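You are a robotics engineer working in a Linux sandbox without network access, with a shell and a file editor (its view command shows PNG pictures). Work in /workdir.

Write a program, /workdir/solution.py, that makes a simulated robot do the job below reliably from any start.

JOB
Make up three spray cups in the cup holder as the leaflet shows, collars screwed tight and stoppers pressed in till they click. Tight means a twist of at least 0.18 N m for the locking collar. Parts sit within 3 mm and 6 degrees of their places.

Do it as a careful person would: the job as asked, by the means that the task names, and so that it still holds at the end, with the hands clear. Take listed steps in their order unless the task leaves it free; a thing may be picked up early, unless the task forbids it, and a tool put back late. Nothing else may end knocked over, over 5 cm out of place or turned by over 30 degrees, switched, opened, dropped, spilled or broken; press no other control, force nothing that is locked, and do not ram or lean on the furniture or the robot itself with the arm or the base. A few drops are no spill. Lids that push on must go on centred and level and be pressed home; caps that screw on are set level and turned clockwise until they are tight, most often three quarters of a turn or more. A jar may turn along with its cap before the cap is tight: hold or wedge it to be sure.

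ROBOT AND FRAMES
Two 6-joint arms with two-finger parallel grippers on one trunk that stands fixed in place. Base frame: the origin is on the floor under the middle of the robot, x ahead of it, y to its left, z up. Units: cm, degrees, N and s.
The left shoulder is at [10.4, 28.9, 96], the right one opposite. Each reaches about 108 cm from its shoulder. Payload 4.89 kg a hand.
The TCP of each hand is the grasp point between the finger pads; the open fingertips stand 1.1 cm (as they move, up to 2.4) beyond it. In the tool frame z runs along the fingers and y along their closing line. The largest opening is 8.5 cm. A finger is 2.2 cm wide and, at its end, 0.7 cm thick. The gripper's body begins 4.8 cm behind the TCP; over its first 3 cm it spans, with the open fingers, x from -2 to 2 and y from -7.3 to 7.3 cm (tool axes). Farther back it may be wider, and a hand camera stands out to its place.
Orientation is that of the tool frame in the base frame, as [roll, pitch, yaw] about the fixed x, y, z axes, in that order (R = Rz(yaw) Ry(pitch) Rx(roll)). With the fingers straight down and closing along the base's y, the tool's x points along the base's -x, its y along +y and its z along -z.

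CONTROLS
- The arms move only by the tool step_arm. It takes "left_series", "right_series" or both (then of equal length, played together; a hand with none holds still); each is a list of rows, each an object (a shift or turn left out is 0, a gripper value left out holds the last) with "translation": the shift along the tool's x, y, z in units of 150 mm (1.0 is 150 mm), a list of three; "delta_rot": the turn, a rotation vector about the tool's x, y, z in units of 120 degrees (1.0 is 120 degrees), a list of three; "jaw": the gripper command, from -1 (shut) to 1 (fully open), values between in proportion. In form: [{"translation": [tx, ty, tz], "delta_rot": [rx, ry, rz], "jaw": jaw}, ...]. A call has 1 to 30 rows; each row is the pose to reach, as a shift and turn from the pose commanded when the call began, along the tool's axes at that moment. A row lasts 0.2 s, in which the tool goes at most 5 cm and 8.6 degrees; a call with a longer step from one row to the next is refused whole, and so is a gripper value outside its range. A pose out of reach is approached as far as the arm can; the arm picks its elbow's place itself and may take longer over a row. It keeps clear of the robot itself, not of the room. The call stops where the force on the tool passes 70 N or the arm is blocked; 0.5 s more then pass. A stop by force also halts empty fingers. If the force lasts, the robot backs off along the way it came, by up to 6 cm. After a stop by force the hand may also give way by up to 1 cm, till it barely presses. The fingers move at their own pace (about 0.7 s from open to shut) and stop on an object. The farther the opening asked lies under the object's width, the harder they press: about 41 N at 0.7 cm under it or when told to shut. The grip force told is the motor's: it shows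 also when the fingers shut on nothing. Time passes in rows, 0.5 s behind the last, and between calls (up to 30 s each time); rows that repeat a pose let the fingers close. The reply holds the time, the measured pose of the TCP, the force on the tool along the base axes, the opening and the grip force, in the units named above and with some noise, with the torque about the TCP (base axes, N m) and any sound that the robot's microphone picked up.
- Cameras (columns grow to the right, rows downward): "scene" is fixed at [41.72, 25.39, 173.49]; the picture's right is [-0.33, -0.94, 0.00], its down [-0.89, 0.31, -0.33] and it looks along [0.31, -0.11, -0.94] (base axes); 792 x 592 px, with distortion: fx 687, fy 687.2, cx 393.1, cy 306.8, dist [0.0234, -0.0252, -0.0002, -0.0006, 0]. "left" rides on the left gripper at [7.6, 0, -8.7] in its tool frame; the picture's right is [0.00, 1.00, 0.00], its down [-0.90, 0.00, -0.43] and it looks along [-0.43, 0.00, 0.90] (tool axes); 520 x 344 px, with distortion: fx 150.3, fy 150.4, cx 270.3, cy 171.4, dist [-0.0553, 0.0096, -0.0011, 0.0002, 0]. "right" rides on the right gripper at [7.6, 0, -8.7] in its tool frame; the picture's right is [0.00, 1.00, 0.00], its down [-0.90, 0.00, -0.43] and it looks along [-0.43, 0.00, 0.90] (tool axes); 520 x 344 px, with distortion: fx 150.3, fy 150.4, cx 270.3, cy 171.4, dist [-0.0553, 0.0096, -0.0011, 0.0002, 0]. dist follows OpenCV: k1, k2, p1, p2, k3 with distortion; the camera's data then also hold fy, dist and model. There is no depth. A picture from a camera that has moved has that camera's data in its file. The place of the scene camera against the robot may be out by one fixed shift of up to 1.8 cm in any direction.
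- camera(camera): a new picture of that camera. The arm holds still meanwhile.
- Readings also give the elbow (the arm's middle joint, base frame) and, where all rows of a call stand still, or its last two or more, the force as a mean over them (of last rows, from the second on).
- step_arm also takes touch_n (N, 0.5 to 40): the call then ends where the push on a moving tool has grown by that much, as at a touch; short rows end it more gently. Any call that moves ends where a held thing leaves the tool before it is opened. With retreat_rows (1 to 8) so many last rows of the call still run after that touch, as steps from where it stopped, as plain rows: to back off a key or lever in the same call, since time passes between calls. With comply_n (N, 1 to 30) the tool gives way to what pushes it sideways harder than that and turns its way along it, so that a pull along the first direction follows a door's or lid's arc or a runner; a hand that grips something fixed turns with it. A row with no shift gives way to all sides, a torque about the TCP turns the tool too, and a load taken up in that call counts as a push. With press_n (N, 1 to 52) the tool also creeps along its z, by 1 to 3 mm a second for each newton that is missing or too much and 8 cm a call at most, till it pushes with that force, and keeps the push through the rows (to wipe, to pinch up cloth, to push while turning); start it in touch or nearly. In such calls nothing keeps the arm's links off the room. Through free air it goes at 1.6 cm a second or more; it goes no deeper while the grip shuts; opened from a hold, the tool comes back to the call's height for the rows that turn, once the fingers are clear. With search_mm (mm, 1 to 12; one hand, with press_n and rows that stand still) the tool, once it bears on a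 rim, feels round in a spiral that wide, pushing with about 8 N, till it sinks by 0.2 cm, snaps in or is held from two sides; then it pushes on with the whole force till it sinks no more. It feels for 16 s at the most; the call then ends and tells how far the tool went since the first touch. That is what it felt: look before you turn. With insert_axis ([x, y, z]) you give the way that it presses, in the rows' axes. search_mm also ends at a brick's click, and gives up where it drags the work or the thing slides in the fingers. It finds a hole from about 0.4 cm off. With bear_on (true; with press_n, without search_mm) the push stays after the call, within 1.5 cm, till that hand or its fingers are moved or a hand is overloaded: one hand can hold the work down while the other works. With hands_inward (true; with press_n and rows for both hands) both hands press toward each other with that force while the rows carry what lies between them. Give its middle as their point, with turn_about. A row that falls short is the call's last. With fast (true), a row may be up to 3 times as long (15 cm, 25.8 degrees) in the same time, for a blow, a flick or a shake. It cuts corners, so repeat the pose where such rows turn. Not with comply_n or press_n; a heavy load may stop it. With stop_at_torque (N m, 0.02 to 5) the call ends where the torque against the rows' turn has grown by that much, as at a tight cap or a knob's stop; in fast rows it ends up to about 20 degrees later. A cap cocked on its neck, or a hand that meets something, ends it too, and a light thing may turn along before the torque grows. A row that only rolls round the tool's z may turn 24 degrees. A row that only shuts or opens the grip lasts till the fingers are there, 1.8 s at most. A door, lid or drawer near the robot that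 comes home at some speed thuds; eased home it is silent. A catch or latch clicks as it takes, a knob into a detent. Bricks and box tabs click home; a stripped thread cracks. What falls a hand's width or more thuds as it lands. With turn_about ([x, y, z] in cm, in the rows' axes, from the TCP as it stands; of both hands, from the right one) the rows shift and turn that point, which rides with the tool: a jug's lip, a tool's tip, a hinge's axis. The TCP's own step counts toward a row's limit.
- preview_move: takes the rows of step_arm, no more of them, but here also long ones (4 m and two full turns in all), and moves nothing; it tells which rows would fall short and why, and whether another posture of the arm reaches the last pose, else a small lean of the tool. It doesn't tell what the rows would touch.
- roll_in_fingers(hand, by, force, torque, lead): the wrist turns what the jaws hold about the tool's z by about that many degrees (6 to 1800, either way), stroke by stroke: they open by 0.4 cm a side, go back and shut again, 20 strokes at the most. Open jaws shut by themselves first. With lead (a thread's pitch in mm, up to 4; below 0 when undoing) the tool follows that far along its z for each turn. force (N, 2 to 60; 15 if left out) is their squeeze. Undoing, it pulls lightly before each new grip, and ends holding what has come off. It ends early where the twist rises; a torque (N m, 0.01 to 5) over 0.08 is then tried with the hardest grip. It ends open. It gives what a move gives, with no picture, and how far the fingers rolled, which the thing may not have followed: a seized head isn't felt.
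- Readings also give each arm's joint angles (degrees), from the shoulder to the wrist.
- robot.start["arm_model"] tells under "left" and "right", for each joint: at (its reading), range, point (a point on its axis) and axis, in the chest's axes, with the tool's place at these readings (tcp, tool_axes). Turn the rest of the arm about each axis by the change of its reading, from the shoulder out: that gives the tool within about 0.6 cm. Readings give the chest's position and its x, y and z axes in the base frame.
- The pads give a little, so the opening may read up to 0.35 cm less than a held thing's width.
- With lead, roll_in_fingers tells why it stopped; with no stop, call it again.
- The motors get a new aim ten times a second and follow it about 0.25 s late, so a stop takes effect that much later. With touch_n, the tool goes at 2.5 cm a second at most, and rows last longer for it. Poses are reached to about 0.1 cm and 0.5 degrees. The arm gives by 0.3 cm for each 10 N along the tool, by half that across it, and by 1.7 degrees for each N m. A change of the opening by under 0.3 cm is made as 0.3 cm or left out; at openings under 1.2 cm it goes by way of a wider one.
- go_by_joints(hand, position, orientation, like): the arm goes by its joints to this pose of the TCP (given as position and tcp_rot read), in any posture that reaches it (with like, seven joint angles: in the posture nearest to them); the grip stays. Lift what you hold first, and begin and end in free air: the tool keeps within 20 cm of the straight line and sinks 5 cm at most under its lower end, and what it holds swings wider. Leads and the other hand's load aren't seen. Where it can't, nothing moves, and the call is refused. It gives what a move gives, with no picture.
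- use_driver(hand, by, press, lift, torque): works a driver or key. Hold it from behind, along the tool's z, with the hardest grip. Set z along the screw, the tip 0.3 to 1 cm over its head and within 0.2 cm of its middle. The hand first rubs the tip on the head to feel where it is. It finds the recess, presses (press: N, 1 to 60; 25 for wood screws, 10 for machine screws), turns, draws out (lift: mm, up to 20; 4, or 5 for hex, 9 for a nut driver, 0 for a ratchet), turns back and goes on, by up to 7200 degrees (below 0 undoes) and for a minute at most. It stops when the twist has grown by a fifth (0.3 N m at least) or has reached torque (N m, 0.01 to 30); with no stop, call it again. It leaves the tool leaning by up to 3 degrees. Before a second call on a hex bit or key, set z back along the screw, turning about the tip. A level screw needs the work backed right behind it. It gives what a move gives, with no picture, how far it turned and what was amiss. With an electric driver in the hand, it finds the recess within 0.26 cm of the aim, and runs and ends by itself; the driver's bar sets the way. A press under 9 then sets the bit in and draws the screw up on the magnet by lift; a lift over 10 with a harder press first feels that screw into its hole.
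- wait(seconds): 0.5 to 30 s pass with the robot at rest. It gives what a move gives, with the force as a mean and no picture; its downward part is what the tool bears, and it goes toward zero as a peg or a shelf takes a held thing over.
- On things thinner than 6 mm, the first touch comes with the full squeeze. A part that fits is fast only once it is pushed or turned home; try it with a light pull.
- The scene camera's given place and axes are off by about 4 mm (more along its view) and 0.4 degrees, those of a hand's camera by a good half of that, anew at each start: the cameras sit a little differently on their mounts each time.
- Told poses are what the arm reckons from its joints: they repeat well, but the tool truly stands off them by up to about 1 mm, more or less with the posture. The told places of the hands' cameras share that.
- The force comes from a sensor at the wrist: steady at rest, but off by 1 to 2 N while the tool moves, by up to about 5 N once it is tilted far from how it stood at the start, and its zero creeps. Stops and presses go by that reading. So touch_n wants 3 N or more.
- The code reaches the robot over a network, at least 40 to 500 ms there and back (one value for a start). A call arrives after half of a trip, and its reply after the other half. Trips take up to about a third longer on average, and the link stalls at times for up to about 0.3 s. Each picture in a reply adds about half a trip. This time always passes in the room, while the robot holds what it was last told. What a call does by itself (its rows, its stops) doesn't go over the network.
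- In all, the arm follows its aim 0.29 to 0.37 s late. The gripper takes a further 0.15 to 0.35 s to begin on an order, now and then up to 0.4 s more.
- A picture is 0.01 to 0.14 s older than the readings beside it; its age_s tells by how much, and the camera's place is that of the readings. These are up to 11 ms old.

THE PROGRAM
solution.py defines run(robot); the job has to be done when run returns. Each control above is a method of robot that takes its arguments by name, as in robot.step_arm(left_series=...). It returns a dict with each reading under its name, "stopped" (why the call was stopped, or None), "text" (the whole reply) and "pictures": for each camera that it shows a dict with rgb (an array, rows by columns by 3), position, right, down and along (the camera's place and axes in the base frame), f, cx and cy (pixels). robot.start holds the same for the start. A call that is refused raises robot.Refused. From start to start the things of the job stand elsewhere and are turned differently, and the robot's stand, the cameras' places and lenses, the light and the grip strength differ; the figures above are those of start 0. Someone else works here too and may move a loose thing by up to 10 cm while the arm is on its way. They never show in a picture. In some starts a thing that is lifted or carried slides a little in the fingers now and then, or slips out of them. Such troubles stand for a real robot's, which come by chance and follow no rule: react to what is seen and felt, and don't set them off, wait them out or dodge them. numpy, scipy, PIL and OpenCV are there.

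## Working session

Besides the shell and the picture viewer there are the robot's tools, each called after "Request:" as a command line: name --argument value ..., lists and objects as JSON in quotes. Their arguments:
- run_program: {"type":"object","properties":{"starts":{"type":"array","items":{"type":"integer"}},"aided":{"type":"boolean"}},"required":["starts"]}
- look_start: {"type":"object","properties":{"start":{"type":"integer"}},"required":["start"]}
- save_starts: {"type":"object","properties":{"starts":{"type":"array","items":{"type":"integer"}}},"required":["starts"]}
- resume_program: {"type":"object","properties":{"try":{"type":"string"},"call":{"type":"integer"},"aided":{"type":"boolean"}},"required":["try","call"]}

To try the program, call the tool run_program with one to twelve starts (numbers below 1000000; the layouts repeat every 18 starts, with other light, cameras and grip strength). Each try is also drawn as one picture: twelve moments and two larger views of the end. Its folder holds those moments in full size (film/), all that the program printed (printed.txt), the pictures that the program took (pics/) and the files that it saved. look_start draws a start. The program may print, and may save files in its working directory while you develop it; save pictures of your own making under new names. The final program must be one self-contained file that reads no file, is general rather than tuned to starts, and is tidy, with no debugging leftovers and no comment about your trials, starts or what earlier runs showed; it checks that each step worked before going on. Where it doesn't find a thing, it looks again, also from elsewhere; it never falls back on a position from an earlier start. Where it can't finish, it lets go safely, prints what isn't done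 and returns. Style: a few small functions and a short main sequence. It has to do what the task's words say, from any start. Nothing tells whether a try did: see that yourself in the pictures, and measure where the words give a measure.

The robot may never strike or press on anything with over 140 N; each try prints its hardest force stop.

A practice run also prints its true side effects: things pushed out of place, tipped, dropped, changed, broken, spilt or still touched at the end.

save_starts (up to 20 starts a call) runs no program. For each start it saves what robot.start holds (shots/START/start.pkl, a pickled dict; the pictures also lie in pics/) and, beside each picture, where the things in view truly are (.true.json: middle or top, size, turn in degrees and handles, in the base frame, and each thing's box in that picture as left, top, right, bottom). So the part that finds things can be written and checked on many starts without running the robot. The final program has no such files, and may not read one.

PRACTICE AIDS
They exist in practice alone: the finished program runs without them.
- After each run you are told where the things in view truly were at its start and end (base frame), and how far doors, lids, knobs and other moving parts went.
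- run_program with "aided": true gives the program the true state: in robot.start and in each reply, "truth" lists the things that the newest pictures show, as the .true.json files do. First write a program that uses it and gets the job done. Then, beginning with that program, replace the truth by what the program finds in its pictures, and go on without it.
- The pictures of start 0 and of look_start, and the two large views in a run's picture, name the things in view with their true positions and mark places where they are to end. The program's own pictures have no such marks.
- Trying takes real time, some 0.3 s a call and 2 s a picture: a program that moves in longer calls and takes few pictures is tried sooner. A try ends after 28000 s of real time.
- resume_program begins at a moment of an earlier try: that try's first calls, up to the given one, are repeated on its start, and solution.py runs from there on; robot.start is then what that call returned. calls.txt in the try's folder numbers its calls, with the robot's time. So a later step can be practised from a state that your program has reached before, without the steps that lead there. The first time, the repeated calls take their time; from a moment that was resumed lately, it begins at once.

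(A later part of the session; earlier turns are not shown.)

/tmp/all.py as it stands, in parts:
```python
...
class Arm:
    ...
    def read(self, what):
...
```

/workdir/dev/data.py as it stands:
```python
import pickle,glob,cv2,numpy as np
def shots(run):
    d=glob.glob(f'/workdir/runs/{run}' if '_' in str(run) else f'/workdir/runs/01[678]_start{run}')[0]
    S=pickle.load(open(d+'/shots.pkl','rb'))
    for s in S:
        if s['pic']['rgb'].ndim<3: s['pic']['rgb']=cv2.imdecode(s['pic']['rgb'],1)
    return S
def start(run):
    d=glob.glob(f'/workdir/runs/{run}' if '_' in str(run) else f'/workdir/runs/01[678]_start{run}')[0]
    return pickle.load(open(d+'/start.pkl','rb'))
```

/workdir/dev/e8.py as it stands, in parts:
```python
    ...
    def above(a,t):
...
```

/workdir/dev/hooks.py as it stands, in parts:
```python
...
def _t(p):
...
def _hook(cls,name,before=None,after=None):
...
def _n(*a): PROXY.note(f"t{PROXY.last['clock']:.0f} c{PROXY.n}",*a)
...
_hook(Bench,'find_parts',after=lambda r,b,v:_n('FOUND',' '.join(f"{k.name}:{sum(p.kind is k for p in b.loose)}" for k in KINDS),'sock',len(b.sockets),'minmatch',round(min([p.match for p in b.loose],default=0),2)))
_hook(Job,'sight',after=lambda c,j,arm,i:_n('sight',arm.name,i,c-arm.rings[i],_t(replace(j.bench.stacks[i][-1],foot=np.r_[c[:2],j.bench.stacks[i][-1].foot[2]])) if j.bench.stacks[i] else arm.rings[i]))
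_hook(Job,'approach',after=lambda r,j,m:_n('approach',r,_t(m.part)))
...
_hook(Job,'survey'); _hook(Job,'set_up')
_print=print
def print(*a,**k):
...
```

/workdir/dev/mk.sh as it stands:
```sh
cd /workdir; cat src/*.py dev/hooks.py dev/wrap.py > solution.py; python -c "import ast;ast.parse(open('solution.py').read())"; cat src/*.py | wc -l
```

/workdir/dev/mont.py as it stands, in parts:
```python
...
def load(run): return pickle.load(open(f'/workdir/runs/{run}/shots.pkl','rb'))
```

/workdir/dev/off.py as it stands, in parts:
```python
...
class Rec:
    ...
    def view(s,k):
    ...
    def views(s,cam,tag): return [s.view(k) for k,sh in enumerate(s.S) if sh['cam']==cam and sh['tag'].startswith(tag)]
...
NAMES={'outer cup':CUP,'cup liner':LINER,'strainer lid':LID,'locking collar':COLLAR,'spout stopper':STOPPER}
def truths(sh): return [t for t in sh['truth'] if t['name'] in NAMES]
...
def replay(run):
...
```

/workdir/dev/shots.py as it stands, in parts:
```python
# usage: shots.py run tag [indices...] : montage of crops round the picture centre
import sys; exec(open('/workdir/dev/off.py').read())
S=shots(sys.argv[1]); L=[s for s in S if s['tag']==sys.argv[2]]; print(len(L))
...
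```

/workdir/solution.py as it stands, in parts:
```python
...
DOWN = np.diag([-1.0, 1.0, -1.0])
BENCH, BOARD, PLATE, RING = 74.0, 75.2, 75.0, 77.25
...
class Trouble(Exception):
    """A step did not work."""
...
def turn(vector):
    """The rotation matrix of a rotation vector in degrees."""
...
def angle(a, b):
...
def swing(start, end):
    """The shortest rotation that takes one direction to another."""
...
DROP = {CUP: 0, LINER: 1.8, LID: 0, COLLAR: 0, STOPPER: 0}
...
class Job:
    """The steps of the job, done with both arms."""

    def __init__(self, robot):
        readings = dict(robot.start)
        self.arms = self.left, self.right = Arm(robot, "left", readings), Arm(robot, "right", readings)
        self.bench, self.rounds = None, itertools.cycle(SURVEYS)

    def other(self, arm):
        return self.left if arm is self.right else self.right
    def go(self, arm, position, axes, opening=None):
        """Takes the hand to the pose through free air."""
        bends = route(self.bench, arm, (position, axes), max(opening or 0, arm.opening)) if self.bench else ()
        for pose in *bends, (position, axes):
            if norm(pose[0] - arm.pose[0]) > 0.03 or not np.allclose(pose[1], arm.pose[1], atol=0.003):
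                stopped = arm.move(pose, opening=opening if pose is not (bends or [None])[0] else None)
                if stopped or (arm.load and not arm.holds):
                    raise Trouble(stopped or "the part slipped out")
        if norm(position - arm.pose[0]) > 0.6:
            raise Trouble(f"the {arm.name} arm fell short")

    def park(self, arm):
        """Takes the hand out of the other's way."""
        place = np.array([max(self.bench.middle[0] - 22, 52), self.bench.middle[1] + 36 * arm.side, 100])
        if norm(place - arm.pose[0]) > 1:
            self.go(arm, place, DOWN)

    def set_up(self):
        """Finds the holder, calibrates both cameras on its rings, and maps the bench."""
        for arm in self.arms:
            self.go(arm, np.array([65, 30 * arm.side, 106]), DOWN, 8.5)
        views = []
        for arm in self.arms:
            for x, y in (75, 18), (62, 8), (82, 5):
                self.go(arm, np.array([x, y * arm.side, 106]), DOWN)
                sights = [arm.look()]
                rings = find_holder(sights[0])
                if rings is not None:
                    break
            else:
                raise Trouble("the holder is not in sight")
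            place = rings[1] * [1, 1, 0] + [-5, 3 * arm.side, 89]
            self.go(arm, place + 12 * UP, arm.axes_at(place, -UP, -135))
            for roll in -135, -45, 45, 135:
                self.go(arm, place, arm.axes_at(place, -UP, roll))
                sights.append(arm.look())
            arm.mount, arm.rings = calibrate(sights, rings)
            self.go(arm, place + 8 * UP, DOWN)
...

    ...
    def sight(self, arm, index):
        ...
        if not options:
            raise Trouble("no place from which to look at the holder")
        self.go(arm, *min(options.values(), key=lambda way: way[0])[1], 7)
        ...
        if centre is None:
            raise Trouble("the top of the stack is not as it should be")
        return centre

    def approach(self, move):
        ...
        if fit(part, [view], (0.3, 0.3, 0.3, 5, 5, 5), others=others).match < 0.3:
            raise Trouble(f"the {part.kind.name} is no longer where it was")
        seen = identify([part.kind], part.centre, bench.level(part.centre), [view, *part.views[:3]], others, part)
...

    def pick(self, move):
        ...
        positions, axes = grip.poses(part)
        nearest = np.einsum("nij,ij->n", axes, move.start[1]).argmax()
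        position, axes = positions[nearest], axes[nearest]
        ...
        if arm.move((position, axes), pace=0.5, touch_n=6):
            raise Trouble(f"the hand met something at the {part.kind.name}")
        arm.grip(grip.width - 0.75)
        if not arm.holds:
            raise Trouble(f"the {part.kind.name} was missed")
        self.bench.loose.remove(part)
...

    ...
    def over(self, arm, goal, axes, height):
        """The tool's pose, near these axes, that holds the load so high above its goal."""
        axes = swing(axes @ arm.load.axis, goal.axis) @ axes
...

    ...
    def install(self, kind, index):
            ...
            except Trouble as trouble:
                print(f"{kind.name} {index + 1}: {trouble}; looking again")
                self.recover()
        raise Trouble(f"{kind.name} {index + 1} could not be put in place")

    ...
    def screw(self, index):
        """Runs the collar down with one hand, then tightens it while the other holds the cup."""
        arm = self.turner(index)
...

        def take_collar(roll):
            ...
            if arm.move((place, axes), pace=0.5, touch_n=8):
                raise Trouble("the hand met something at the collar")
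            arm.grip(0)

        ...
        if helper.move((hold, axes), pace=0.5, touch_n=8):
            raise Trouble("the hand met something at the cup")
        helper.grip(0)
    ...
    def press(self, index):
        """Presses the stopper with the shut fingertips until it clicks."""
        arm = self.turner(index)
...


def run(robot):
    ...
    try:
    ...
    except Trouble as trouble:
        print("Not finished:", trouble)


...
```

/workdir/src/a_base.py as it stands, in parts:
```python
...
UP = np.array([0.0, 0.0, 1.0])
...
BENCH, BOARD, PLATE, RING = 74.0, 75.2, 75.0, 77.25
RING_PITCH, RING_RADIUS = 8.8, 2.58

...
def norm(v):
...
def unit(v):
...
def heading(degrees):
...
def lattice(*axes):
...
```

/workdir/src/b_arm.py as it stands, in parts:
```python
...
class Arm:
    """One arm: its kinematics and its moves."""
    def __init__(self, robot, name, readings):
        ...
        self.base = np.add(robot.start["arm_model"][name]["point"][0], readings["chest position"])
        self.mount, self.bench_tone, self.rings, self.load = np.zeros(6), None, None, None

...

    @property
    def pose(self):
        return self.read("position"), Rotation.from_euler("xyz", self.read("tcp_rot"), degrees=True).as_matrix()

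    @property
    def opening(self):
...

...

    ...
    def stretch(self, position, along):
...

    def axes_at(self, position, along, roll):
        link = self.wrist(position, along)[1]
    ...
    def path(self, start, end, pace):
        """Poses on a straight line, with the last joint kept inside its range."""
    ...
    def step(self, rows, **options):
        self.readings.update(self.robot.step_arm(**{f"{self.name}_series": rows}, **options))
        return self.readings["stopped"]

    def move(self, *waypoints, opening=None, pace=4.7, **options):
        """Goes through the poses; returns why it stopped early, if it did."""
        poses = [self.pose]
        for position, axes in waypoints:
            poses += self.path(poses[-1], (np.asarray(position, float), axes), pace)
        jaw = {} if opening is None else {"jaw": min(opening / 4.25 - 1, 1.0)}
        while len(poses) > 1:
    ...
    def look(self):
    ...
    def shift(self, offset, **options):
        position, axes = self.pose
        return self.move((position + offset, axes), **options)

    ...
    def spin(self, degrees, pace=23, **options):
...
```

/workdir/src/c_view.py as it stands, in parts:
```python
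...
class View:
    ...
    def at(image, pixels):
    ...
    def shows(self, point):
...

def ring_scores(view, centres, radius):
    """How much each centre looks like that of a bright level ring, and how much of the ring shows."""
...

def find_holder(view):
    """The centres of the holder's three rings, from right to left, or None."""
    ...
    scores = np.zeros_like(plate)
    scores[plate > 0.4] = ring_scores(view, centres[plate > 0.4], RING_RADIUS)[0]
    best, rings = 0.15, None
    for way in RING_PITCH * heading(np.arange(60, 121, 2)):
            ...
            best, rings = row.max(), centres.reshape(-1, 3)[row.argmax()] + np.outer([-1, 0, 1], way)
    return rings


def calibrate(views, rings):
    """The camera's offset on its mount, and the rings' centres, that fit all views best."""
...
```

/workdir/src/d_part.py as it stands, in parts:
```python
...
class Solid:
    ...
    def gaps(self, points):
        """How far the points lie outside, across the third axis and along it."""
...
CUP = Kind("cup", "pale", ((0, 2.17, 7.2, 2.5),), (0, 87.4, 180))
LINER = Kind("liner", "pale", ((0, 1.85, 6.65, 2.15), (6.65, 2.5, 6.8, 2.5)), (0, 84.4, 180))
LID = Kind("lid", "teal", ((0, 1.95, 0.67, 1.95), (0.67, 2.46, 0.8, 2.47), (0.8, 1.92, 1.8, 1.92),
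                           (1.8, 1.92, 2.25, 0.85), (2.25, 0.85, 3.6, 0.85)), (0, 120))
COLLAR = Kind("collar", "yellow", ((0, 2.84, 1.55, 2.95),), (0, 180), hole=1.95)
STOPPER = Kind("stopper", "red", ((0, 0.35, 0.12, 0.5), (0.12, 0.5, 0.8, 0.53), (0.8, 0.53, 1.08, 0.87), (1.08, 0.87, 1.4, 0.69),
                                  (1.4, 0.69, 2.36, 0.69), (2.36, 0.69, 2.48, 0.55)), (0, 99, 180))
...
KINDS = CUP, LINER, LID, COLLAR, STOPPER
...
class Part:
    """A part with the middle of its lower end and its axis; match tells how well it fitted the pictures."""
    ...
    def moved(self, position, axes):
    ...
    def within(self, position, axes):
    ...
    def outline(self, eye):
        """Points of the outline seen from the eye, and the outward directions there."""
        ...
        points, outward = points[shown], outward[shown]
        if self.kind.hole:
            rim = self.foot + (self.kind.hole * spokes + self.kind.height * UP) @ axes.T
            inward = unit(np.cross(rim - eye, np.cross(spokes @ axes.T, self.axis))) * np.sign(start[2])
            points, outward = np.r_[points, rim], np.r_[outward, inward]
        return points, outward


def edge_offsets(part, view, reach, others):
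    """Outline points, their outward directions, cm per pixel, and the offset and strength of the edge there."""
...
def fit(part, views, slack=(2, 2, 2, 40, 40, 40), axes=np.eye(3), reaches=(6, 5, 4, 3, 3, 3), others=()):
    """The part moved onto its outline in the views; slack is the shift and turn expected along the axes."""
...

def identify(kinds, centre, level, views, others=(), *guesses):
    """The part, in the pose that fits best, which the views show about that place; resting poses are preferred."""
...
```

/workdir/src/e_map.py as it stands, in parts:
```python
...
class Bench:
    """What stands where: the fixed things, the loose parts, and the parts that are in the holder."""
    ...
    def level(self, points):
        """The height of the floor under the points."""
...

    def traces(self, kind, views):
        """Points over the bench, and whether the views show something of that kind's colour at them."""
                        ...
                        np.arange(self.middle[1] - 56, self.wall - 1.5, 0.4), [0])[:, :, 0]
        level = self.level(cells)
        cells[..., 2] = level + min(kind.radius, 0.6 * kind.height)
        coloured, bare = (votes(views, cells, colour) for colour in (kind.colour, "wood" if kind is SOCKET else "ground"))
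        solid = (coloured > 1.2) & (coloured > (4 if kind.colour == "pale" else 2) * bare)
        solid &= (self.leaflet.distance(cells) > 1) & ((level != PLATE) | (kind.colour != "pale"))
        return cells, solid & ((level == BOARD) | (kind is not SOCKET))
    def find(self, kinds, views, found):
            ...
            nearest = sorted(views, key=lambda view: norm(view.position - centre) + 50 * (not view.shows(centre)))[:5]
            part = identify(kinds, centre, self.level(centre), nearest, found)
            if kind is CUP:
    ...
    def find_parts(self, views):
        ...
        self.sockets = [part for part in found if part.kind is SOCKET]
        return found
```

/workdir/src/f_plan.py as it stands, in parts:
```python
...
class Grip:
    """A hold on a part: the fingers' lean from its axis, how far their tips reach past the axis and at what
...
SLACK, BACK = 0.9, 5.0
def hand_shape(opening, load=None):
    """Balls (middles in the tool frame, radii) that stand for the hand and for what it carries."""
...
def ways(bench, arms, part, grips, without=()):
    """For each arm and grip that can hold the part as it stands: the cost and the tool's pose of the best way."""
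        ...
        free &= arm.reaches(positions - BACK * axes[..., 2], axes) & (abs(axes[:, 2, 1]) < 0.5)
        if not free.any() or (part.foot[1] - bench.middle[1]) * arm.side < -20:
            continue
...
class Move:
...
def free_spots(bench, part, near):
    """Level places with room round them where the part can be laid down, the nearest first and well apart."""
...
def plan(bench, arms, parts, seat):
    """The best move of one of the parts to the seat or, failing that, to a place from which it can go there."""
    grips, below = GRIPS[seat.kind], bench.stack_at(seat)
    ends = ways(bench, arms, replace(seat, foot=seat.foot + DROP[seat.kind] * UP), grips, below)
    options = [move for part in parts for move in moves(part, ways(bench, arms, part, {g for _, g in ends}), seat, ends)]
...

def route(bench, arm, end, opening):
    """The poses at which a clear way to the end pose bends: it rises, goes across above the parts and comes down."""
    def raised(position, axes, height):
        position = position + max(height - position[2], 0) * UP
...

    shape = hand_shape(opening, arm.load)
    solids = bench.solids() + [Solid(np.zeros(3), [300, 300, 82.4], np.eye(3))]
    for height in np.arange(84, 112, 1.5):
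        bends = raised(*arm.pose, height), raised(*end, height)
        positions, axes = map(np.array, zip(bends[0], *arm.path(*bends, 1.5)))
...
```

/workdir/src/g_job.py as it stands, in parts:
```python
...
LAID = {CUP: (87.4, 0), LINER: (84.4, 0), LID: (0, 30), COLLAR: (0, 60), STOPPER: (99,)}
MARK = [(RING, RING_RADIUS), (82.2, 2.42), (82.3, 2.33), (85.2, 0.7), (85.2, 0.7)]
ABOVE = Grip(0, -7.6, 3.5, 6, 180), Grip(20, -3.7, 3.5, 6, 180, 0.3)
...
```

View /workdir/pics/a.png

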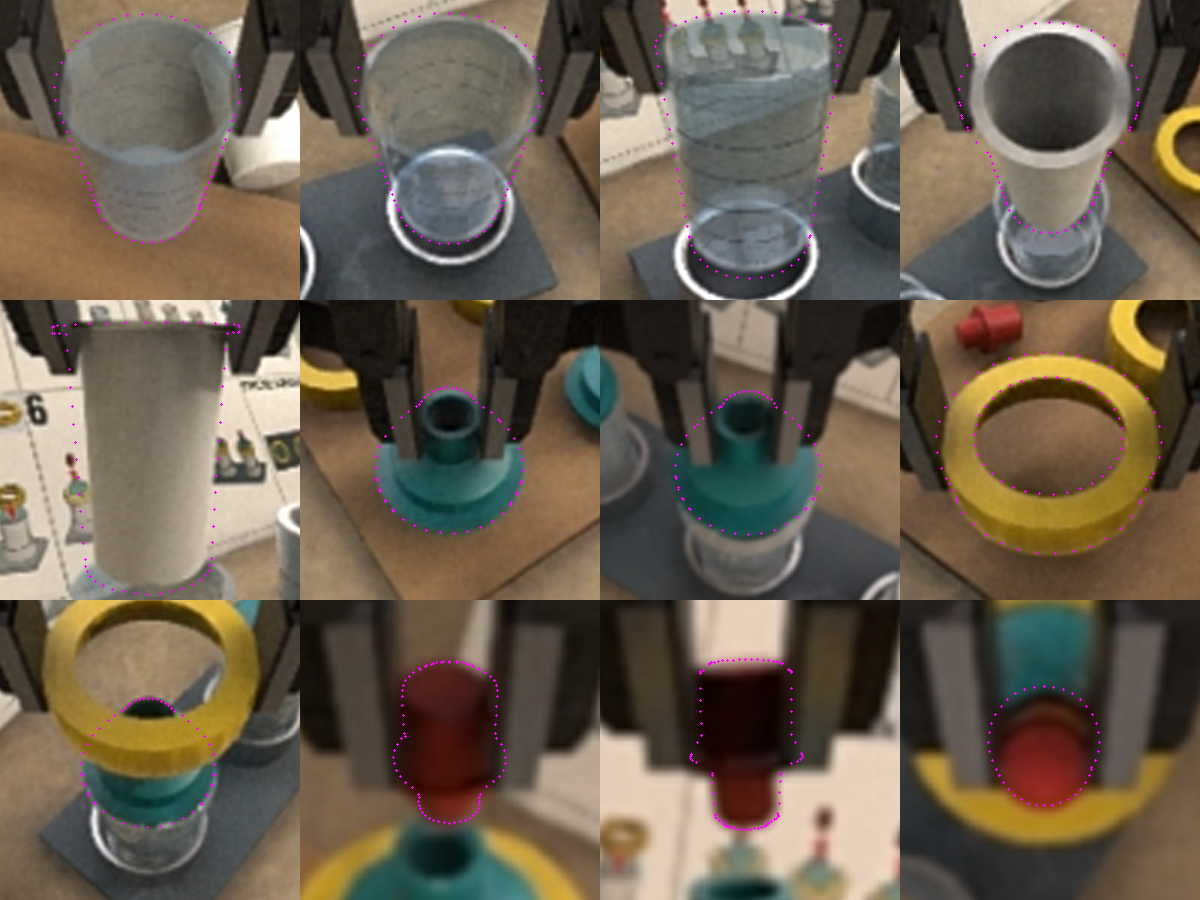

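```bash
cd /workdir; python - <<'E'
s=open('src/d_part.py').read()
old=s[s.index("        if self.kind.hole:\n"):s.index("        return points, outward\n\n\ndef edge_offsets")]
new='''        if self.kind.hole:
            rim = self.kind.hole * spokes + self.kind.height * UP
            inward = unit(np.cross(rim - start, np.cross(spokes, UP))) * np.sign(start[2])
            through = norm(rim - (rim - start) * self.kind.height / (self.kind.height - start[2])) < 2.4
            points, outward = np.r_[points, self.foot + rim[through] @ axes.T], np.r_[outward, inward[through] @ axes.T]
'''
s=s.replace(old,new)
open('src/d_part.py','w').write(s)
s=open('src/c_view.py').read()
i=s.index('def ring_scores'); j=s.index('def find_holder')
s=s[:i]+'''def ring_scores(view, centres, radii):
    """How much brighter a level ring of the first radius is than those of the others, and how much of it shows."""
    spokes = heading(np.arange(0, 360, 10))
    pixels = [view.pixels(centres[..., None, :] + radius * spokes) for radius in radii]
    shown = np.min([view.at(view.clear, ring) for ring in pixels], 0)
    ridge, *beside = (view.at(view.bright, ring) for ring in pixels)
    rise = np.sum((ridge - np.mean(beside, 0)) * shown, -1)
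    return rise / np.maximum(shown.sum(-1), 12), shown.mean(-1)


def find_ring(view, guess, radii=RING_RADII, least=0.15):
    """The centre of the bright ring near the guess, or None."""
    for step in (0.1, 0.03, 0.01):
        offsets = step * np.arange(-7, 8)
        centres = guess + lattice(offsets, offsets, [0]).reshape(-1, 3)
        scores, shown = ring_scores(view, centres, radii)
        guess = centres[scores.argmax()]
    find_ring.score=scores.max()
    return guess if scores.max() > least and shown[scores.argmax()] > 0.75 else None


'''+s[j:]
s=s.replace("RING_RADIUS)[0]","RING_RADII)[0]").replace("best, rings = 0.15, None","best, rings = 0.1, None").replace("    return rings\n","    find_holder.best=best\n    return rings\n")
open('src/c_view.py','w').write(s)
s=open('src/a_base.py').read()
s=s.replace("RING_PITCH, RING_RADIUS = 8.8, 2.58","RING_PITCH, RING_RADII = 8.8, (2.58, 2.13, 3.03)")
open('src/a_base.py','w').write(s)
s=open('src/g_job.py').read()
s=s.replace("MARK = [(RING, RING_RADIUS), (82.2, 2.42), (82.3, 2.33), (85.2, 0.7), (85.2, 0.7)]","MARK = [(RING, RING_RADII), (82.2, (2.42, 2.2, 2.68)), (82.3, (2.3, 1.95, 2.65)), (85.2, (0.63, 0.41)), (85.2, (0.63, 0.41))]")
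open('src/g_job.py','w').write(s)
E
cat > /tmp/t.py <<'E'
exec(open('/workdir/dev/off.py').read())
out=[]
for n in range(18,33):
    r=Rec(n); hx,hy=r.S[-1]['holder']; R=np.array([[hx,hy+d,RING] for d in(-8.8,0,8.8)])
    for c in('left','right'):
        V=r.views(c,'first')+r.views(c,'calib'); h=find_holder(V[0]); m,rg=calibrate(V,h); out.append([find_holder.best,abs(h-R).max(),*(rg-R).mean(0)[:2]*(1 if c=='left' else 1)])
out=np.array(out); print('holder best min',out[:,0].min(),'err max',out[:,1].max(),'left',out[::2,2:].mean(0),out[::2,2:].std(0),'right',out[1::2,2:].mean(0),out[1::2,2:].std(0))
ORDER=list(NAMES)
for run in('018_start19','018_start27','018_start22','018_start18'):
    r=replay(run); print(run); row={}
    for k,sh in enumerate(r.S):
        if sh['tag']!='sight': continue
        v=r.view(k); a=r.arms[sh['cam']]; i=norm(a.rings[:,:2]-v.position[:2]).argmin()
        T=[t for t in truths(sh) if norm(a.rings[i,:2]-t['centre'][:2])<1]; lv=max([ORDER.index(t['name'])+1 for t in T],default=0)
        h,rad=MARK[lv]; c=find_ring(v,np.r_[a.rings[i,:2],h],rad,0); s=f"{sh['cam'][0]}{find_ring.score:.2f}"
        if lv>=3:
            q=fit(Part(LID if lv==3 else COLLAR,np.r_[c[:2],81.6 if lv==3 else 81.45],UP),[v],(1,1,.05,.1,.1,.1)); s+=f" vs fit {(c-q.centre)[:2]} m{q.match:.2f}"
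        if lv==0: s+=f"{(c-a.rings[i])[:2]}"
        row.setdefault(lv,[]).append(s)
    for lv in row: print('  ',lv,*row[lv][:5],sep=' | ')
E
python /tmp/t.py
```

```text
Traceback (most recent call last):
  File "/tmp/t.py", line 4, in <module>
    r=Rec(n); hx,hy=r.S[-1]['holder']; R=np.array([[hx,hy+d,RING] for d in(-8.8,0,8.8)])
                    ~~~~~~~^^^^^^^^^^
KeyError: 'holder'
```

```bash
cd /workdir; sed -i 's/01\[678\]/01[67]/' dev/data.py; python /tmp/t.py
```

```text
holder best min 0.2371065318584442 err max 0.6000000000001009 left [0.02 0.01] [0.05 0.05] right [ 0.01 -0.06] [0.08 0.08]
018_start19
   | 0 | l0.90[ 0.02 -0.07] | l0.89[ 0.   -0.06] | l0.96[-0.02 -0.06] | l0.93[ 0.01 -0.05]
   | 1 | l0.26 | l0.28 | l0.27
   | 2 | l0.79 | r0.76 | r0.74
   | 3 | l1.43 vs fit [ 0.02 -0.01] m0.94 | r0.48 vs fit [ 0.01 -0.04] m0.97 | r0.58 vs fit [ 0.03 -0.01] m0.97
   | 4 | l1.49 vs fit [ 0.01 -0.03] m0.75 | l0.99 vs fit [-0.1  -0.02] m0.70 | l0.75 vs fit [ 0.06 -0.05] m0.73 | r0.60 vs fit [ 0.04 -0.02] m0.81 | r0.51 vs fit [0.09 0.01] m0.74
018_start27
   | 0 | r0.87[-0.01  0.  ] | l0.93[-0.06 -0.08] | l0.91[ 0.02 -0.06]
   | 1 | l0.31 | l0.42 | l0.45
   | 2 | l0.78 | r0.77 | r0.76
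   | 3 | r0.65 vs fit [0.04 0.01] m0.95 | r0.94 vs fit [-0.01  0.02] m0.89 | r0.93 vs fit [-0.03 -0.  ] m0.92
   | 4 | l1.41 vs fit [0.03 0.03] m0.82 | l1.41 vs fit [0.04 0.05] m0.85 | r0.92 vs fit [-0.07  0.06] m0.72 | r0.57 vs fit [0.04 0.01] m0.87 | r1.02 vs fit [ 0.02 -0.03] m0.89
018_start22
   | 0 | l1.04[-0.06  0.01] | l1.03[-0.02  0.  ] | l1.01[ 0.04 -0.03]
   | 1 | l0.18 | l0.18 | l0.18 | l0.19 | l0.19
018_start18
   | 0 | l0.86[ 0.   -0.01] | l0.91[ 0.01 -0.03] | l0.91[ 0.01 -0.04] | l0.90[ 0.02 -0.05]
   | 1 | l0.27 | l0.31
```

```bash
cd /workdir; python - <<'E'
s=open('src/b_arm.py').read()
s=s.replace("self.mount, self.bench_tone, self.rings, self.load = np.zeros(6), None, None, None","""self.mount, self.bench_tone, self.rings = np.zeros(6), None, None
        self.load, self.hold, self.snaps = None, None, 0""")
s=s.replace('''    def axes_at(''','''    def drawn_in(self, position, axes):
        """The pose, moved toward the arm's base as far as is needed to reach it."""
        while self.stretch(position, axes[:, 2]) > 80:
            position = position + 0.5 * unit(self.base - position) * [1, 1, 0]
        return position, axes

    def off(self, position, axes):
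        """How far the tool is from the pose; five degrees count as a centimetre."""
        return max(norm(position - self.pose[0]), angle(axes.T, self.pose[1].T).max() / 5)

    def axes_at(''')
s=s.replace('''        return self.readings["stopped"]

    def move(self, *waypoints, opening=None, pace=4.7, **options):
        """Goes through the poses; returns why it stopped early, if it did."""
        poses = [self.pose]
        for position, axes in waypoints:
            poses += self.path(poses[-1], (np.asarray(position, float), axes), pace)
''','''        self.snaps += "snap" in self.readings["text"]
        return self.readings["stopped"]

    def move(self, position, axes, opening=None, pace=4.7, **options):
        """Goes straight to the pose; returns why it stopped early, if it did."""
        poses = [self.pose, *self.path(self.pose, (position, axes), pace)]
''').replace("return self.move((position + offset, axes), **options)","return self.move(position + offset, axes, **options)")
open('src/b_arm.py','w').write(s)

s=open('src/f_plan.py').read()
s=s.replace("* arm.side < -20","* arm.side < -14")
s=s.replace("ends = ways(bench, arms, replace(seat, foot=seat.foot + DROP[seat.kind] * UP), grips, below)","ends = ways(bench, arms, seat, grips, below)")
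i=s.index("    def raised("); j=s.index("    shape = hand_shape(opening, arm.load)")
s=s[:i]+s[j:]
s=s.replace("bends = raised(*arm.pose, height), raised(*end, height)","bends = [arm.drawn_in(np.maximum(position, [-np.inf, -np.inf, height]), axes) for position, axes in (arm.pose, end)]")
open('src/f_plan.py','w').write(s)

s=open('src/e_map.py').read()
s=s.replace('''        level = self.level(cells)
        cells[..., 2] = level''','''        level = self.support(cells)
        cells[..., 2] = level''').replace("centre, self.level(centre), nearest","centre, self.support(centre), nearest")
s=s.replace('''    def traces(''','''    def top(self, index):
        return max([RING + 0.15] + [part.foot[2] + part.kind.height for part in self.stacks[index]])

    def support(self, points):
        """The height of the floor or the stack under the points."""
        return np.max([self.level(points)] + [self.top(index) * (norm(points[..., :2] - ring[:2]) < 3)
                                              for index, ring in enumerate(self.rings) if self.stacks[index]], 0)

    def traces(''')
s=s.replace("((level != PLATE) | (kind.colour != \"pale\"))","((self.plate.gaps(cells)[0] > 0) | (kind.colour != \"pale\"))")
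s=s.replace("        return found\n","""
    @property
    def complete(self):
        return all(sum(part.kind is kind for part in self.parts) >= 3 for kind in KINDS)
""")
open('src/e_map.py','w').write(s)
s=open('src/d_part.py').read()
s=s.replace('''def identify(''','''def gone(part, view):
    """Whether the view shows bare ground where the part was."""
    points, outward = part.outline(view.position)
    pixels = view.pixels(points - 0.4 * outward)
    pixels = pixels[view.at(view.clear, pixels) > 0.9]
    return len(pixels) > 15 and np.mean(view.at(view.colours["ground"], pixels) > 0.75) > 0.4


def identify(''')
open('src/d_part.py','w').write(s)
E
cat > src/g_job.py <<'E'
# ---------------------------------------------------------------- the job

SEAT = {CUP: 75.0, LINER: 75.5, LID: 81.6, COLLAR: 81.72, STOPPER: 84.45}
LAID = {CUP: (87.4, 0), LINER: (84.4, 0), LID: (0, 30), COLLAR: (0, 60), STOPPER: (99,)}
# What shows from above on a stack of 0 to 4 parts: the height, the bright and dark radii, and the least contrast.
MARKS = [(RING, RING_RADII, 0.3), (82.2, (2.42, 2.2, 2.68), 0.08), (82.3, (2.3, 1.95, 2.65), 0.35)] + [(85.2, (0.63, 0.41), 0.2)] * 2
ABOVE = Grip(0, -7.6, 3.5, 6, 180), Grip(20, -3.7, 3.5, 6, 180, 0.3)
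SWEEPS = ((-6, 19), (-6, 38), (5, 38), (5, 19)), ((-14, 30), (-1, 41), (1, 28), (2, 6), (-12, 4))
TIGHT = 0.3


class Job:
    """The steps of the job, done with both arms."""

    def __init__(self, robot):
        readings = dict(robot.start)
        self.arms = [Arm(robot, name, readings) for name in ("left", "right")]
        self.bench, self.tops = None, {}

    def other(self, arm):
        return self.arms[arm is self.arms[0]]

    def go(self, arm, position, axes, opening=None):
        """Takes the hand to the pose through free air."""
        bends = route(self.bench, arm, (position, axes), max(opening or 0, arm.opening)) if self.bench else ()
        for pose in *bends, (position, axes):
            if arm.off(*pose) > 0.25 or (opening is not None and abs(opening - arm.opening) > 0.3):
                stopped = arm.move(*pose, opening)
                if stopped or (arm.load and not arm.holds):
                    raise Trouble(stopped or "the part slipped out")
        if arm.off(position, axes) > 0.6:
            raise Trouble(f"the {arm.name} arm fell short")

    def park(self, arm):
        """Takes the hand out of the other's way."""
        self.go(arm, arm.rings[1] * [1, 1, 0] + [-10, 38 * arm.side, 98], DOWN)

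    def sweep(self, arm, offsets):
        """Views of the arm's side of the bench."""
        views = []
        for x, y in offsets:
            self.go(arm, *arm.drawn_in(arm.rings[1] * [1, 1, 0] + [x, y * arm.side, 96], DOWN), 8.5)
            views.append(arm.look())
        self.park(arm)
        return views

    def calibrate(self, arm):
        """Finds the holder and calibrates the arm's camera on its rings; returns the first view."""
        for x, y in (75, 18), (62, 8), (82, 5):
            self.go(arm, *arm.drawn_in(np.array([x, y * arm.side, 106]), DOWN))
            views = [arm.look()]
            rings = find_holder(views[0])
            if rings is not None:
                break
        else:
            raise Trouble("the holder is not in sight")
        place = rings[1] * [1, 1, 0] + [-5, 3 * arm.side, 89]
        self.go(arm, place + 12 * UP, DOWN)
        self.go(arm, place, DOWN)
        for roll in -135, -45, 45, 135:
            arm.roll_to(roll)
            views.append(arm.look())
        arm.roll_to(0)
        arm.mount, arm.rings = calibrate(views, rings)
        self.go(arm, place + 7 * UP, DOWN)
        return views[0]

    def set_up(self):
        for arm in self.arms:
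            self.go(arm, np.array([65, 30 * arm.side, 106]), DOWN, 8.5)
        views = []
        for arm in self.arms:
            views += [self.calibrate(arm), *self.sweep(arm, SWEEPS[0])]
        self.bench = Bench(np.mean([arm.rings for arm in self.arms], 0), views)
        self.bench.find_parts(views)

    def survey(self):
        """Finds the loose parts anew; where one is missing, looks from more places."""
        views = []
        for offsets in SWEEPS:
            for arm in self.arms:
                self.park(self.other(arm))
                views += self.sweep(arm, offsets)
            self.bench.find_parts(views)
            if self.bench.complete:
                return

    def sight(self, arm, index, count):
        """The middle of the top of a stack of so many parts, as the arm sees it from straight above."""
        if (arm, count) not in self.tops.setdefault(index, {}):
            height, *mark = MARKS[count]
            top = Part(CUP, np.r_[arm.rings[index, :2], height], UP)
            options = ways(self.bench, [arm], top, ABOVE)
            if not options:
                raise Trouble("no place from which to look at the holder")
            self.go(arm, *min(options.values(), key=lambda way: way[0])[1], 7)
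            centre = find_ring(arm.look(), top.foot, *mark)
            if centre is None or norm(centre - top.foot) > 0.45:
                raise Trouble("the top of the stack is not as it should be")
            self.tops[index][arm, count] = centre[:2]
        return self.tops[index][arm, count]

    def approach(self, move):
        """Brings the open hand near the part and looks again; tells whether the part lies as it was thought to."""
        bench, arm, part = self.bench, move.arm, move.part
        position, axes = move.start
        self.go(arm, position - BACK * axes[:, 2], axes, min(move.grip.width + 2.5, 8.5))
        view = arm.look()
        others = [other for other in bench.parts if other is not part]
        if fit(part, [view], (0.3, 0.3, 0.3, 5, 5, 5), others=others).match < 0.3:
            raise Trouble(f"the {part.kind.name} is no longer where it was")
        if any(gone(other, view) for other in bench.loose if norm(other.centre - part.centre) < 16):
            raise Trouble("a part has been moved")
        seen = identify([part.kind], part.centre, bench.support(part.centre), [view, *part.views[:3]], others, part)
        same = norm(seen.centre - part.centre) < 0.6 and angle(seen.axis, part.axis) < 15
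        part.foot, part.axis, part.views = seen.foot, seen.axis, seen.views
        return same

    def pick(self, move):
        arm, part, grip = move.arm, move.part, move.grip
        positions, axes = grip.poses(part)
        nearest = np.einsum("nij,ij->n", axes, move.start[1]).argmax()
        position, axes = positions[nearest], axes[nearest]
        arm.move(position - (BACK - 1) * axes[:, 2], axes, grip.width + SLACK)
        if arm.move(position, axes, pace=0.5, touch_n=6):
            raise Trouble(f"the hand met something at the {part.kind.name}")
        arm.grip(grip.width - 0.8)
        if not arm.holds:
            raise Trouble(f"the {part.kind.name} was missed")
        self.bench.loose.remove(part)
        arm.load, arm.hold = part.within(*arm.pose), grip
        arm.shift(2 * UP, pace=1)
        self.check_load(arm)

    def check_load(self, arm):
        """Makes sure that the part is still held, and notes if it has slid in the fingers."""
        if not arm.holds:
            raise Trouble("the part slipped out")
        pose, view = arm.pose, arm.look()
        was, now = (fit(arm.load.moved(*pose), [view], slack, pose[1], reaches) for slack, reaches in (
            ((0.03, 0.03, 0.03, 0.3, 0.3, 0.3), (3, 3)), ((0.25, 0.03, 0.5, 0.5, 6, 0.5), (14, 10, 6, 4, 3, 3))))
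        self.dbg = was, now
        if now.match > max(was.match + 0.2, 0.35):
            arm.load = now.within(*pose)

    def over(self, arm, goal, height, axes):
        """The tool's pose, near these axes, that holds the load so high above its goal."""
        axes = swing(axes @ arm.load.axis, goal.axis) @ axes
        return goal.foot + height * UP - axes @ arm.load.foot, axes

    def lower(self, arm, goal, rise, axes):
        """Lowers the load from so high above the goal until it touches; tells how far above the goal it is."""
        self.check_load(arm)
        arm.move(*self.over(arm, goal, rise, axes))
        if not arm.move(*self.over(arm, goal, 1, axes), pace=0.5, touch_n=5):
            arm.move(*self.over(arm, goal, -0.25, axes), pace=0.14, touch_n=4)
        if not arm.holds:
            raise Trouble("the part slipped out")
        return arm.load.moved(*arm.pose).foot[2] - goal.foot[2]

    def place(self, arm, goal, rise, axes):
        """Sets the load down at the goal, lets go and backs off."""
        for _ in range(3):
            self.go(arm, *self.over(arm, goal, rise, axes)) if _ == 0 else arm.move(*self.over(arm, goal, rise, axes), pace=1)
            if self.lower(arm, goal, rise, axes) < 0.45:
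                break
        else:
            arm.move(*self.over(arm, goal, rise, axes), pace=1)
            raise Trouble(f"the {goal.kind.name} does not go in")
        arm.grip(arm.hold.width + SLACK)
        arm.load = None
        arm.shift(UP - BACK * arm.pose[1][:, 2], pace=2)

    def lay_down(self, arm, goal, axes):
        """Sets the load down on the bench, to be taken up again."""
        self.place(arm, goal, 2, axes)
        self.bench.loose.append(identify([goal.kind], goal.centre, self.bench.level(goal.centre), [arm.look()]))

    def bring(self, kind, index):
        """Moves a part of this kind to the stack or nearer to that end; tells whether it is in the stack."""
        bench, count = self.bench, KINDS.index(kind)
        seat = Part(kind, np.r_[bench.rings[index, :2], SEAT[kind]], UP)
        move = plan(bench, self.arms, [part for part in bench.loose if part.kind is kind], seat)
        arm = move.arm
        self.park(self.other(arm))
        if move.goal is seat:
            seat.foot[:2] = self.sight(arm, index, count) if count else arm.rings[index, :2]
        if not self.approach(move):
            return False
        self.pick(move)
        if move.goal is not seat:
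            self.lay_down(arm, move.goal, move.end[1])
            return False
        drop = 1.25 + 1.1 * np.sin(np.radians(move.grip.lean)) if kind is LINER else 0
        self.tops[index] = {}
        self.place(arm, replace(seat, foot=seat.foot + drop * UP), bench.top(index) + 1.3 - SEAT[kind] - drop, move.end[1])
        bench.stacks[index].append(seat)
        try:
            if kind is STOPPER:
                self.press(index)
            elif kind is COLLAR:
                self.screw(index)
            else:
                self.sight(arm, index, count + 1)
        except Trouble:
            bench.stacks[index].pop()
            raise
        return True

    def install(self, kind, index):
        for _ in range(12):
            try:
                if self.bring(kind, index):
                    return
            except Trouble as trouble:
                print(f"{kind.name} {index + 1}: {trouble}; looking again")
                self.let_go()
                self.survey()
        raise Trouble(f"{kind.name} {index + 1} could not be put in place")

    def let_go(self):
        """Sets down what a hand still carries and backs both hands off."""
        self.tops = {}
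        for arm in self.arms:
            if arm.load and arm.holds:
                self.lay_down(arm, *resting_place(self.bench, arm))
            arm.load = None
            if arm.holds and arm.opening > 1:
                arm.grip(arm.opening + 1.2)
            if arm.pose[0][2] < 88:
                arm.shift(-4 * arm.pose[1][:, 2], touch_n=15)

    def turner(self, index):
        """The arm that comes straight down on the stack with most ease; the other is sent out of its way."""
        arm = min(self.arms, key=lambda arm: arm.stretch(arm.rings[index] + 10 * UP, -UP))
        self.park(self.other(arm))
        return arm

    def turn_collar(self, arm, place, roll, work):
        """Grips the collar with the last joint at that angle, does the work, lets go and gives the work's result."""
        arm.roll_to(roll)
        if arm.move(place, arm.axes_at(place, -UP, roll), pace=0.5, touch_n=8):
            raise Trouble("the hand met something at the collar")
        arm.grip(0)
        if not 5.5 < arm.opening < 6.1:
            raise Trouble("the collar is not on its cup")
        result = work()
        arm.grip(7)
        arm.move(place + 2.6 * UP, arm.axes_at(place, -UP, arm.roll(*arm.pose)))
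        return result

    def tighten(self, arm, degrees):
        """Turns until the collar resists, then a little further; tells whether the twist was enough."""
        rest = arm.read("moment")[2]
        if arm.spin(degrees, 2, stop_at_torque=0.25):
            for _ in range(4):
                arm.spin(2.5, 1)
                if abs(arm.read("moment")[2] - rest) > TIGHT:
                    return True
        return False

    def screw(self, index):
        """Runs the collar down with one hand, then tightens it while the other holds the cup."""
        arm = self.turner(index)
        helper = self.other(arm)
        place = np.r_[self.sight(arm, index, 4), 84.05]
        self.tops[index] = {}
        self.go(arm, place + 2.6 * UP, arm.axes_at(place, -UP, 0), 7)
        for degrees in 325, 160:
            self.turn_collar(arm, place, -165, lambda: arm.spin(degrees, 14, press_n=13, stop_at_torque=0.3))
        bearing = -10 * helper.side
        far = arm.roll(place, turn((bearing + 180) * UP) @ DOWN)
        first, last = max(((max(far + k - 35, -168), min(far + k + 35, 168)) for k in (-360, 0, 360)), key=np.diff)
        arm.roll_to(first)
        axes = turn(bearing * UP) @ turn([0, -58, 0]) @ DOWN
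        hold = place + helper.rings[index] - arm.rings[index] - 5.35 * UP + 0.3 * heading(bearing) - 2.2 * axes[:, 2]
        self.go(helper, hold - 12 * axes[:, 2], axes, 6.2)
        if helper.move(hold - 5.5 * axes[:, 2], axes) or helper.move(hold, axes, pace=0.5, touch_n=8):
            raise Trouble("the hand met something at the cup")
        helper.grip(0)
        tight = any(self.turn_collar(arm, place, first, lambda: self.tighten(arm, min(last - first - 10, 58))) for _ in range(16))
        helper.grip(6.2)
        helper.shift(-12 * axes[:, 2], pace=2)
        self.park(helper)
        if not tight:
            raise Trouble("the collar does not get tight")

    def press(self, index):
        """Presses the stopper with the shut fingertips until it clicks."""
        arm = self.turner(index)
        place = np.r_[self.bench.stacks[index][-1].foot[:2], 89.35]
        self.go(arm, place + 1.5 * UP, arm.axes_at(place, -UP, 0), 0)
        touched = arm.shift(-2.1 * UP, pace=0.2, touch_n=4)
        for force in (25, 34, 44) if touched else ():
            if sum(arm.snaps for arm in self.arms) <= sum(len(stack) == 5 for stack in self.bench.stacks) - 1:
                arm.step([{}] * 8, press_n=force)
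        arm.shift(5 * UP)
        if sum(arm.snaps for arm in self.arms) < sum(len(stack) == 5 for stack in self.bench.stacks):
            raise Trouble("the stopper did not click")


def run(robot):
    job = Job(robot)
    try:
        job.set_up()
        for kind in KINDS:
            for index in (0, 1, 2) if kind in (CUP, LINER) else (2, 1, 0):
                job.install(kind, index)
        for arm in job.arms:
            job.park(arm)
    except Trouble as trouble:
        print("Not finished:", trouble)
E
python - <<'E'
s=open('/workdir/src/b_arm.py').read()
s=s.rstrip('\n')+'''

    def roll_to(self, roll):
        if abs(roll - self.roll(*self.pose)) > 2:
            self.spin(roll - self.roll(*self.pose))


'''
open('/workdir/src/b_arm.py','w').write(s)
s=open('/workdir/src/f_plan.py').read()
s=s.replace('''def route(''','''def resting_place(bench, arm):
    """A pose on the bench, and the tool's axes, in which the arm can set down what it carries."""
    for spot in itertools.islice(free_spots(bench, arm.load, bench.middle + [-11, 8 * arm.side, 0]), 8):
        options = [(cost, goal, pose[1]) for goal in poses(arm.load.kind, spot, spot[2], LAID[arm.load.kind])
                   for cost, pose in ways(bench, [arm], goal, [arm.hold]).values()]
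        if options:
            return min(options, key=lambda option: option[0])[1:]
    raise Trouble("no place to set the part down")


def route(''')
open('/workdir/src/f_plan.py','w').write(s)
s=open('/workdir/dev/hooks.py').read()
i=s.index("_hook(Job,'sight'"); j=s.index("_print=print")
s=s[:i]+'''_hook(Job,'sight',after=lambda c,j,arm,i,n:_n('sight',arm.name,i,n,c-arm.rings[i,:2],f'{find_ring.score:.2f}',_t(replace(j.bench.stacks[i][-1],foot=np.r_[c[:2],j.bench.stacks[i][-1].foot[2]])) if j.bench.stacks[i] else arm.rings[i]))
_hook(Job,'approach',after=lambda r,j,m:_n('approach',r,f'{m.part.match:.2f}',_t(m.part)))
def _ld(j,a):
    PROXY.last['load']=(a.load.kind.name,a.load.foot,a.load.axis); j.pre=a.load
_hook(Job,'check_load',before=_ld,after=lambda r,j,a:_n('load',a.opening,a.read('finger_force'),_t(j.pre.moved(*a.pose)),f'm{j.dbg[0].match:.2f} | fit',_t(j.dbg[1]),f'm{j.dbg[1].match:.2f}','SLID' if a.load is not j.pre else ''))
_hook(Job,'lower',after=lambda r,j,a,g,*k:_n('lowered short',np.round(r,2),'F',a.read('contact_force'),_t(a.load.moved(*a.pose)),'BLOCKED' if r>.45 else ''))
_hook(Job,'tighten',after=lambda r,j,a,d:_n('tighten',r,a.read('moment')[2]))
_hook(Job,'screw',after=lambda r,j,i:_n('screwed',_t(j.bench.stacks[i][-1])))
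_hook(Job,'press',after=lambda r,j,i:_n('pressed',_t(j.bench.stacks[i][-1])))
_hook(Job,'survey'); _hook(Job,'set_up'); _hook(Job,'lay_down')
'''+s[j:]
open('/workdir/dev/hooks.py','w').write(s)
E
sh dev/mk.sh; python -m pyflakes solution.py 2>/dev/null | head
```

```text
1143
```

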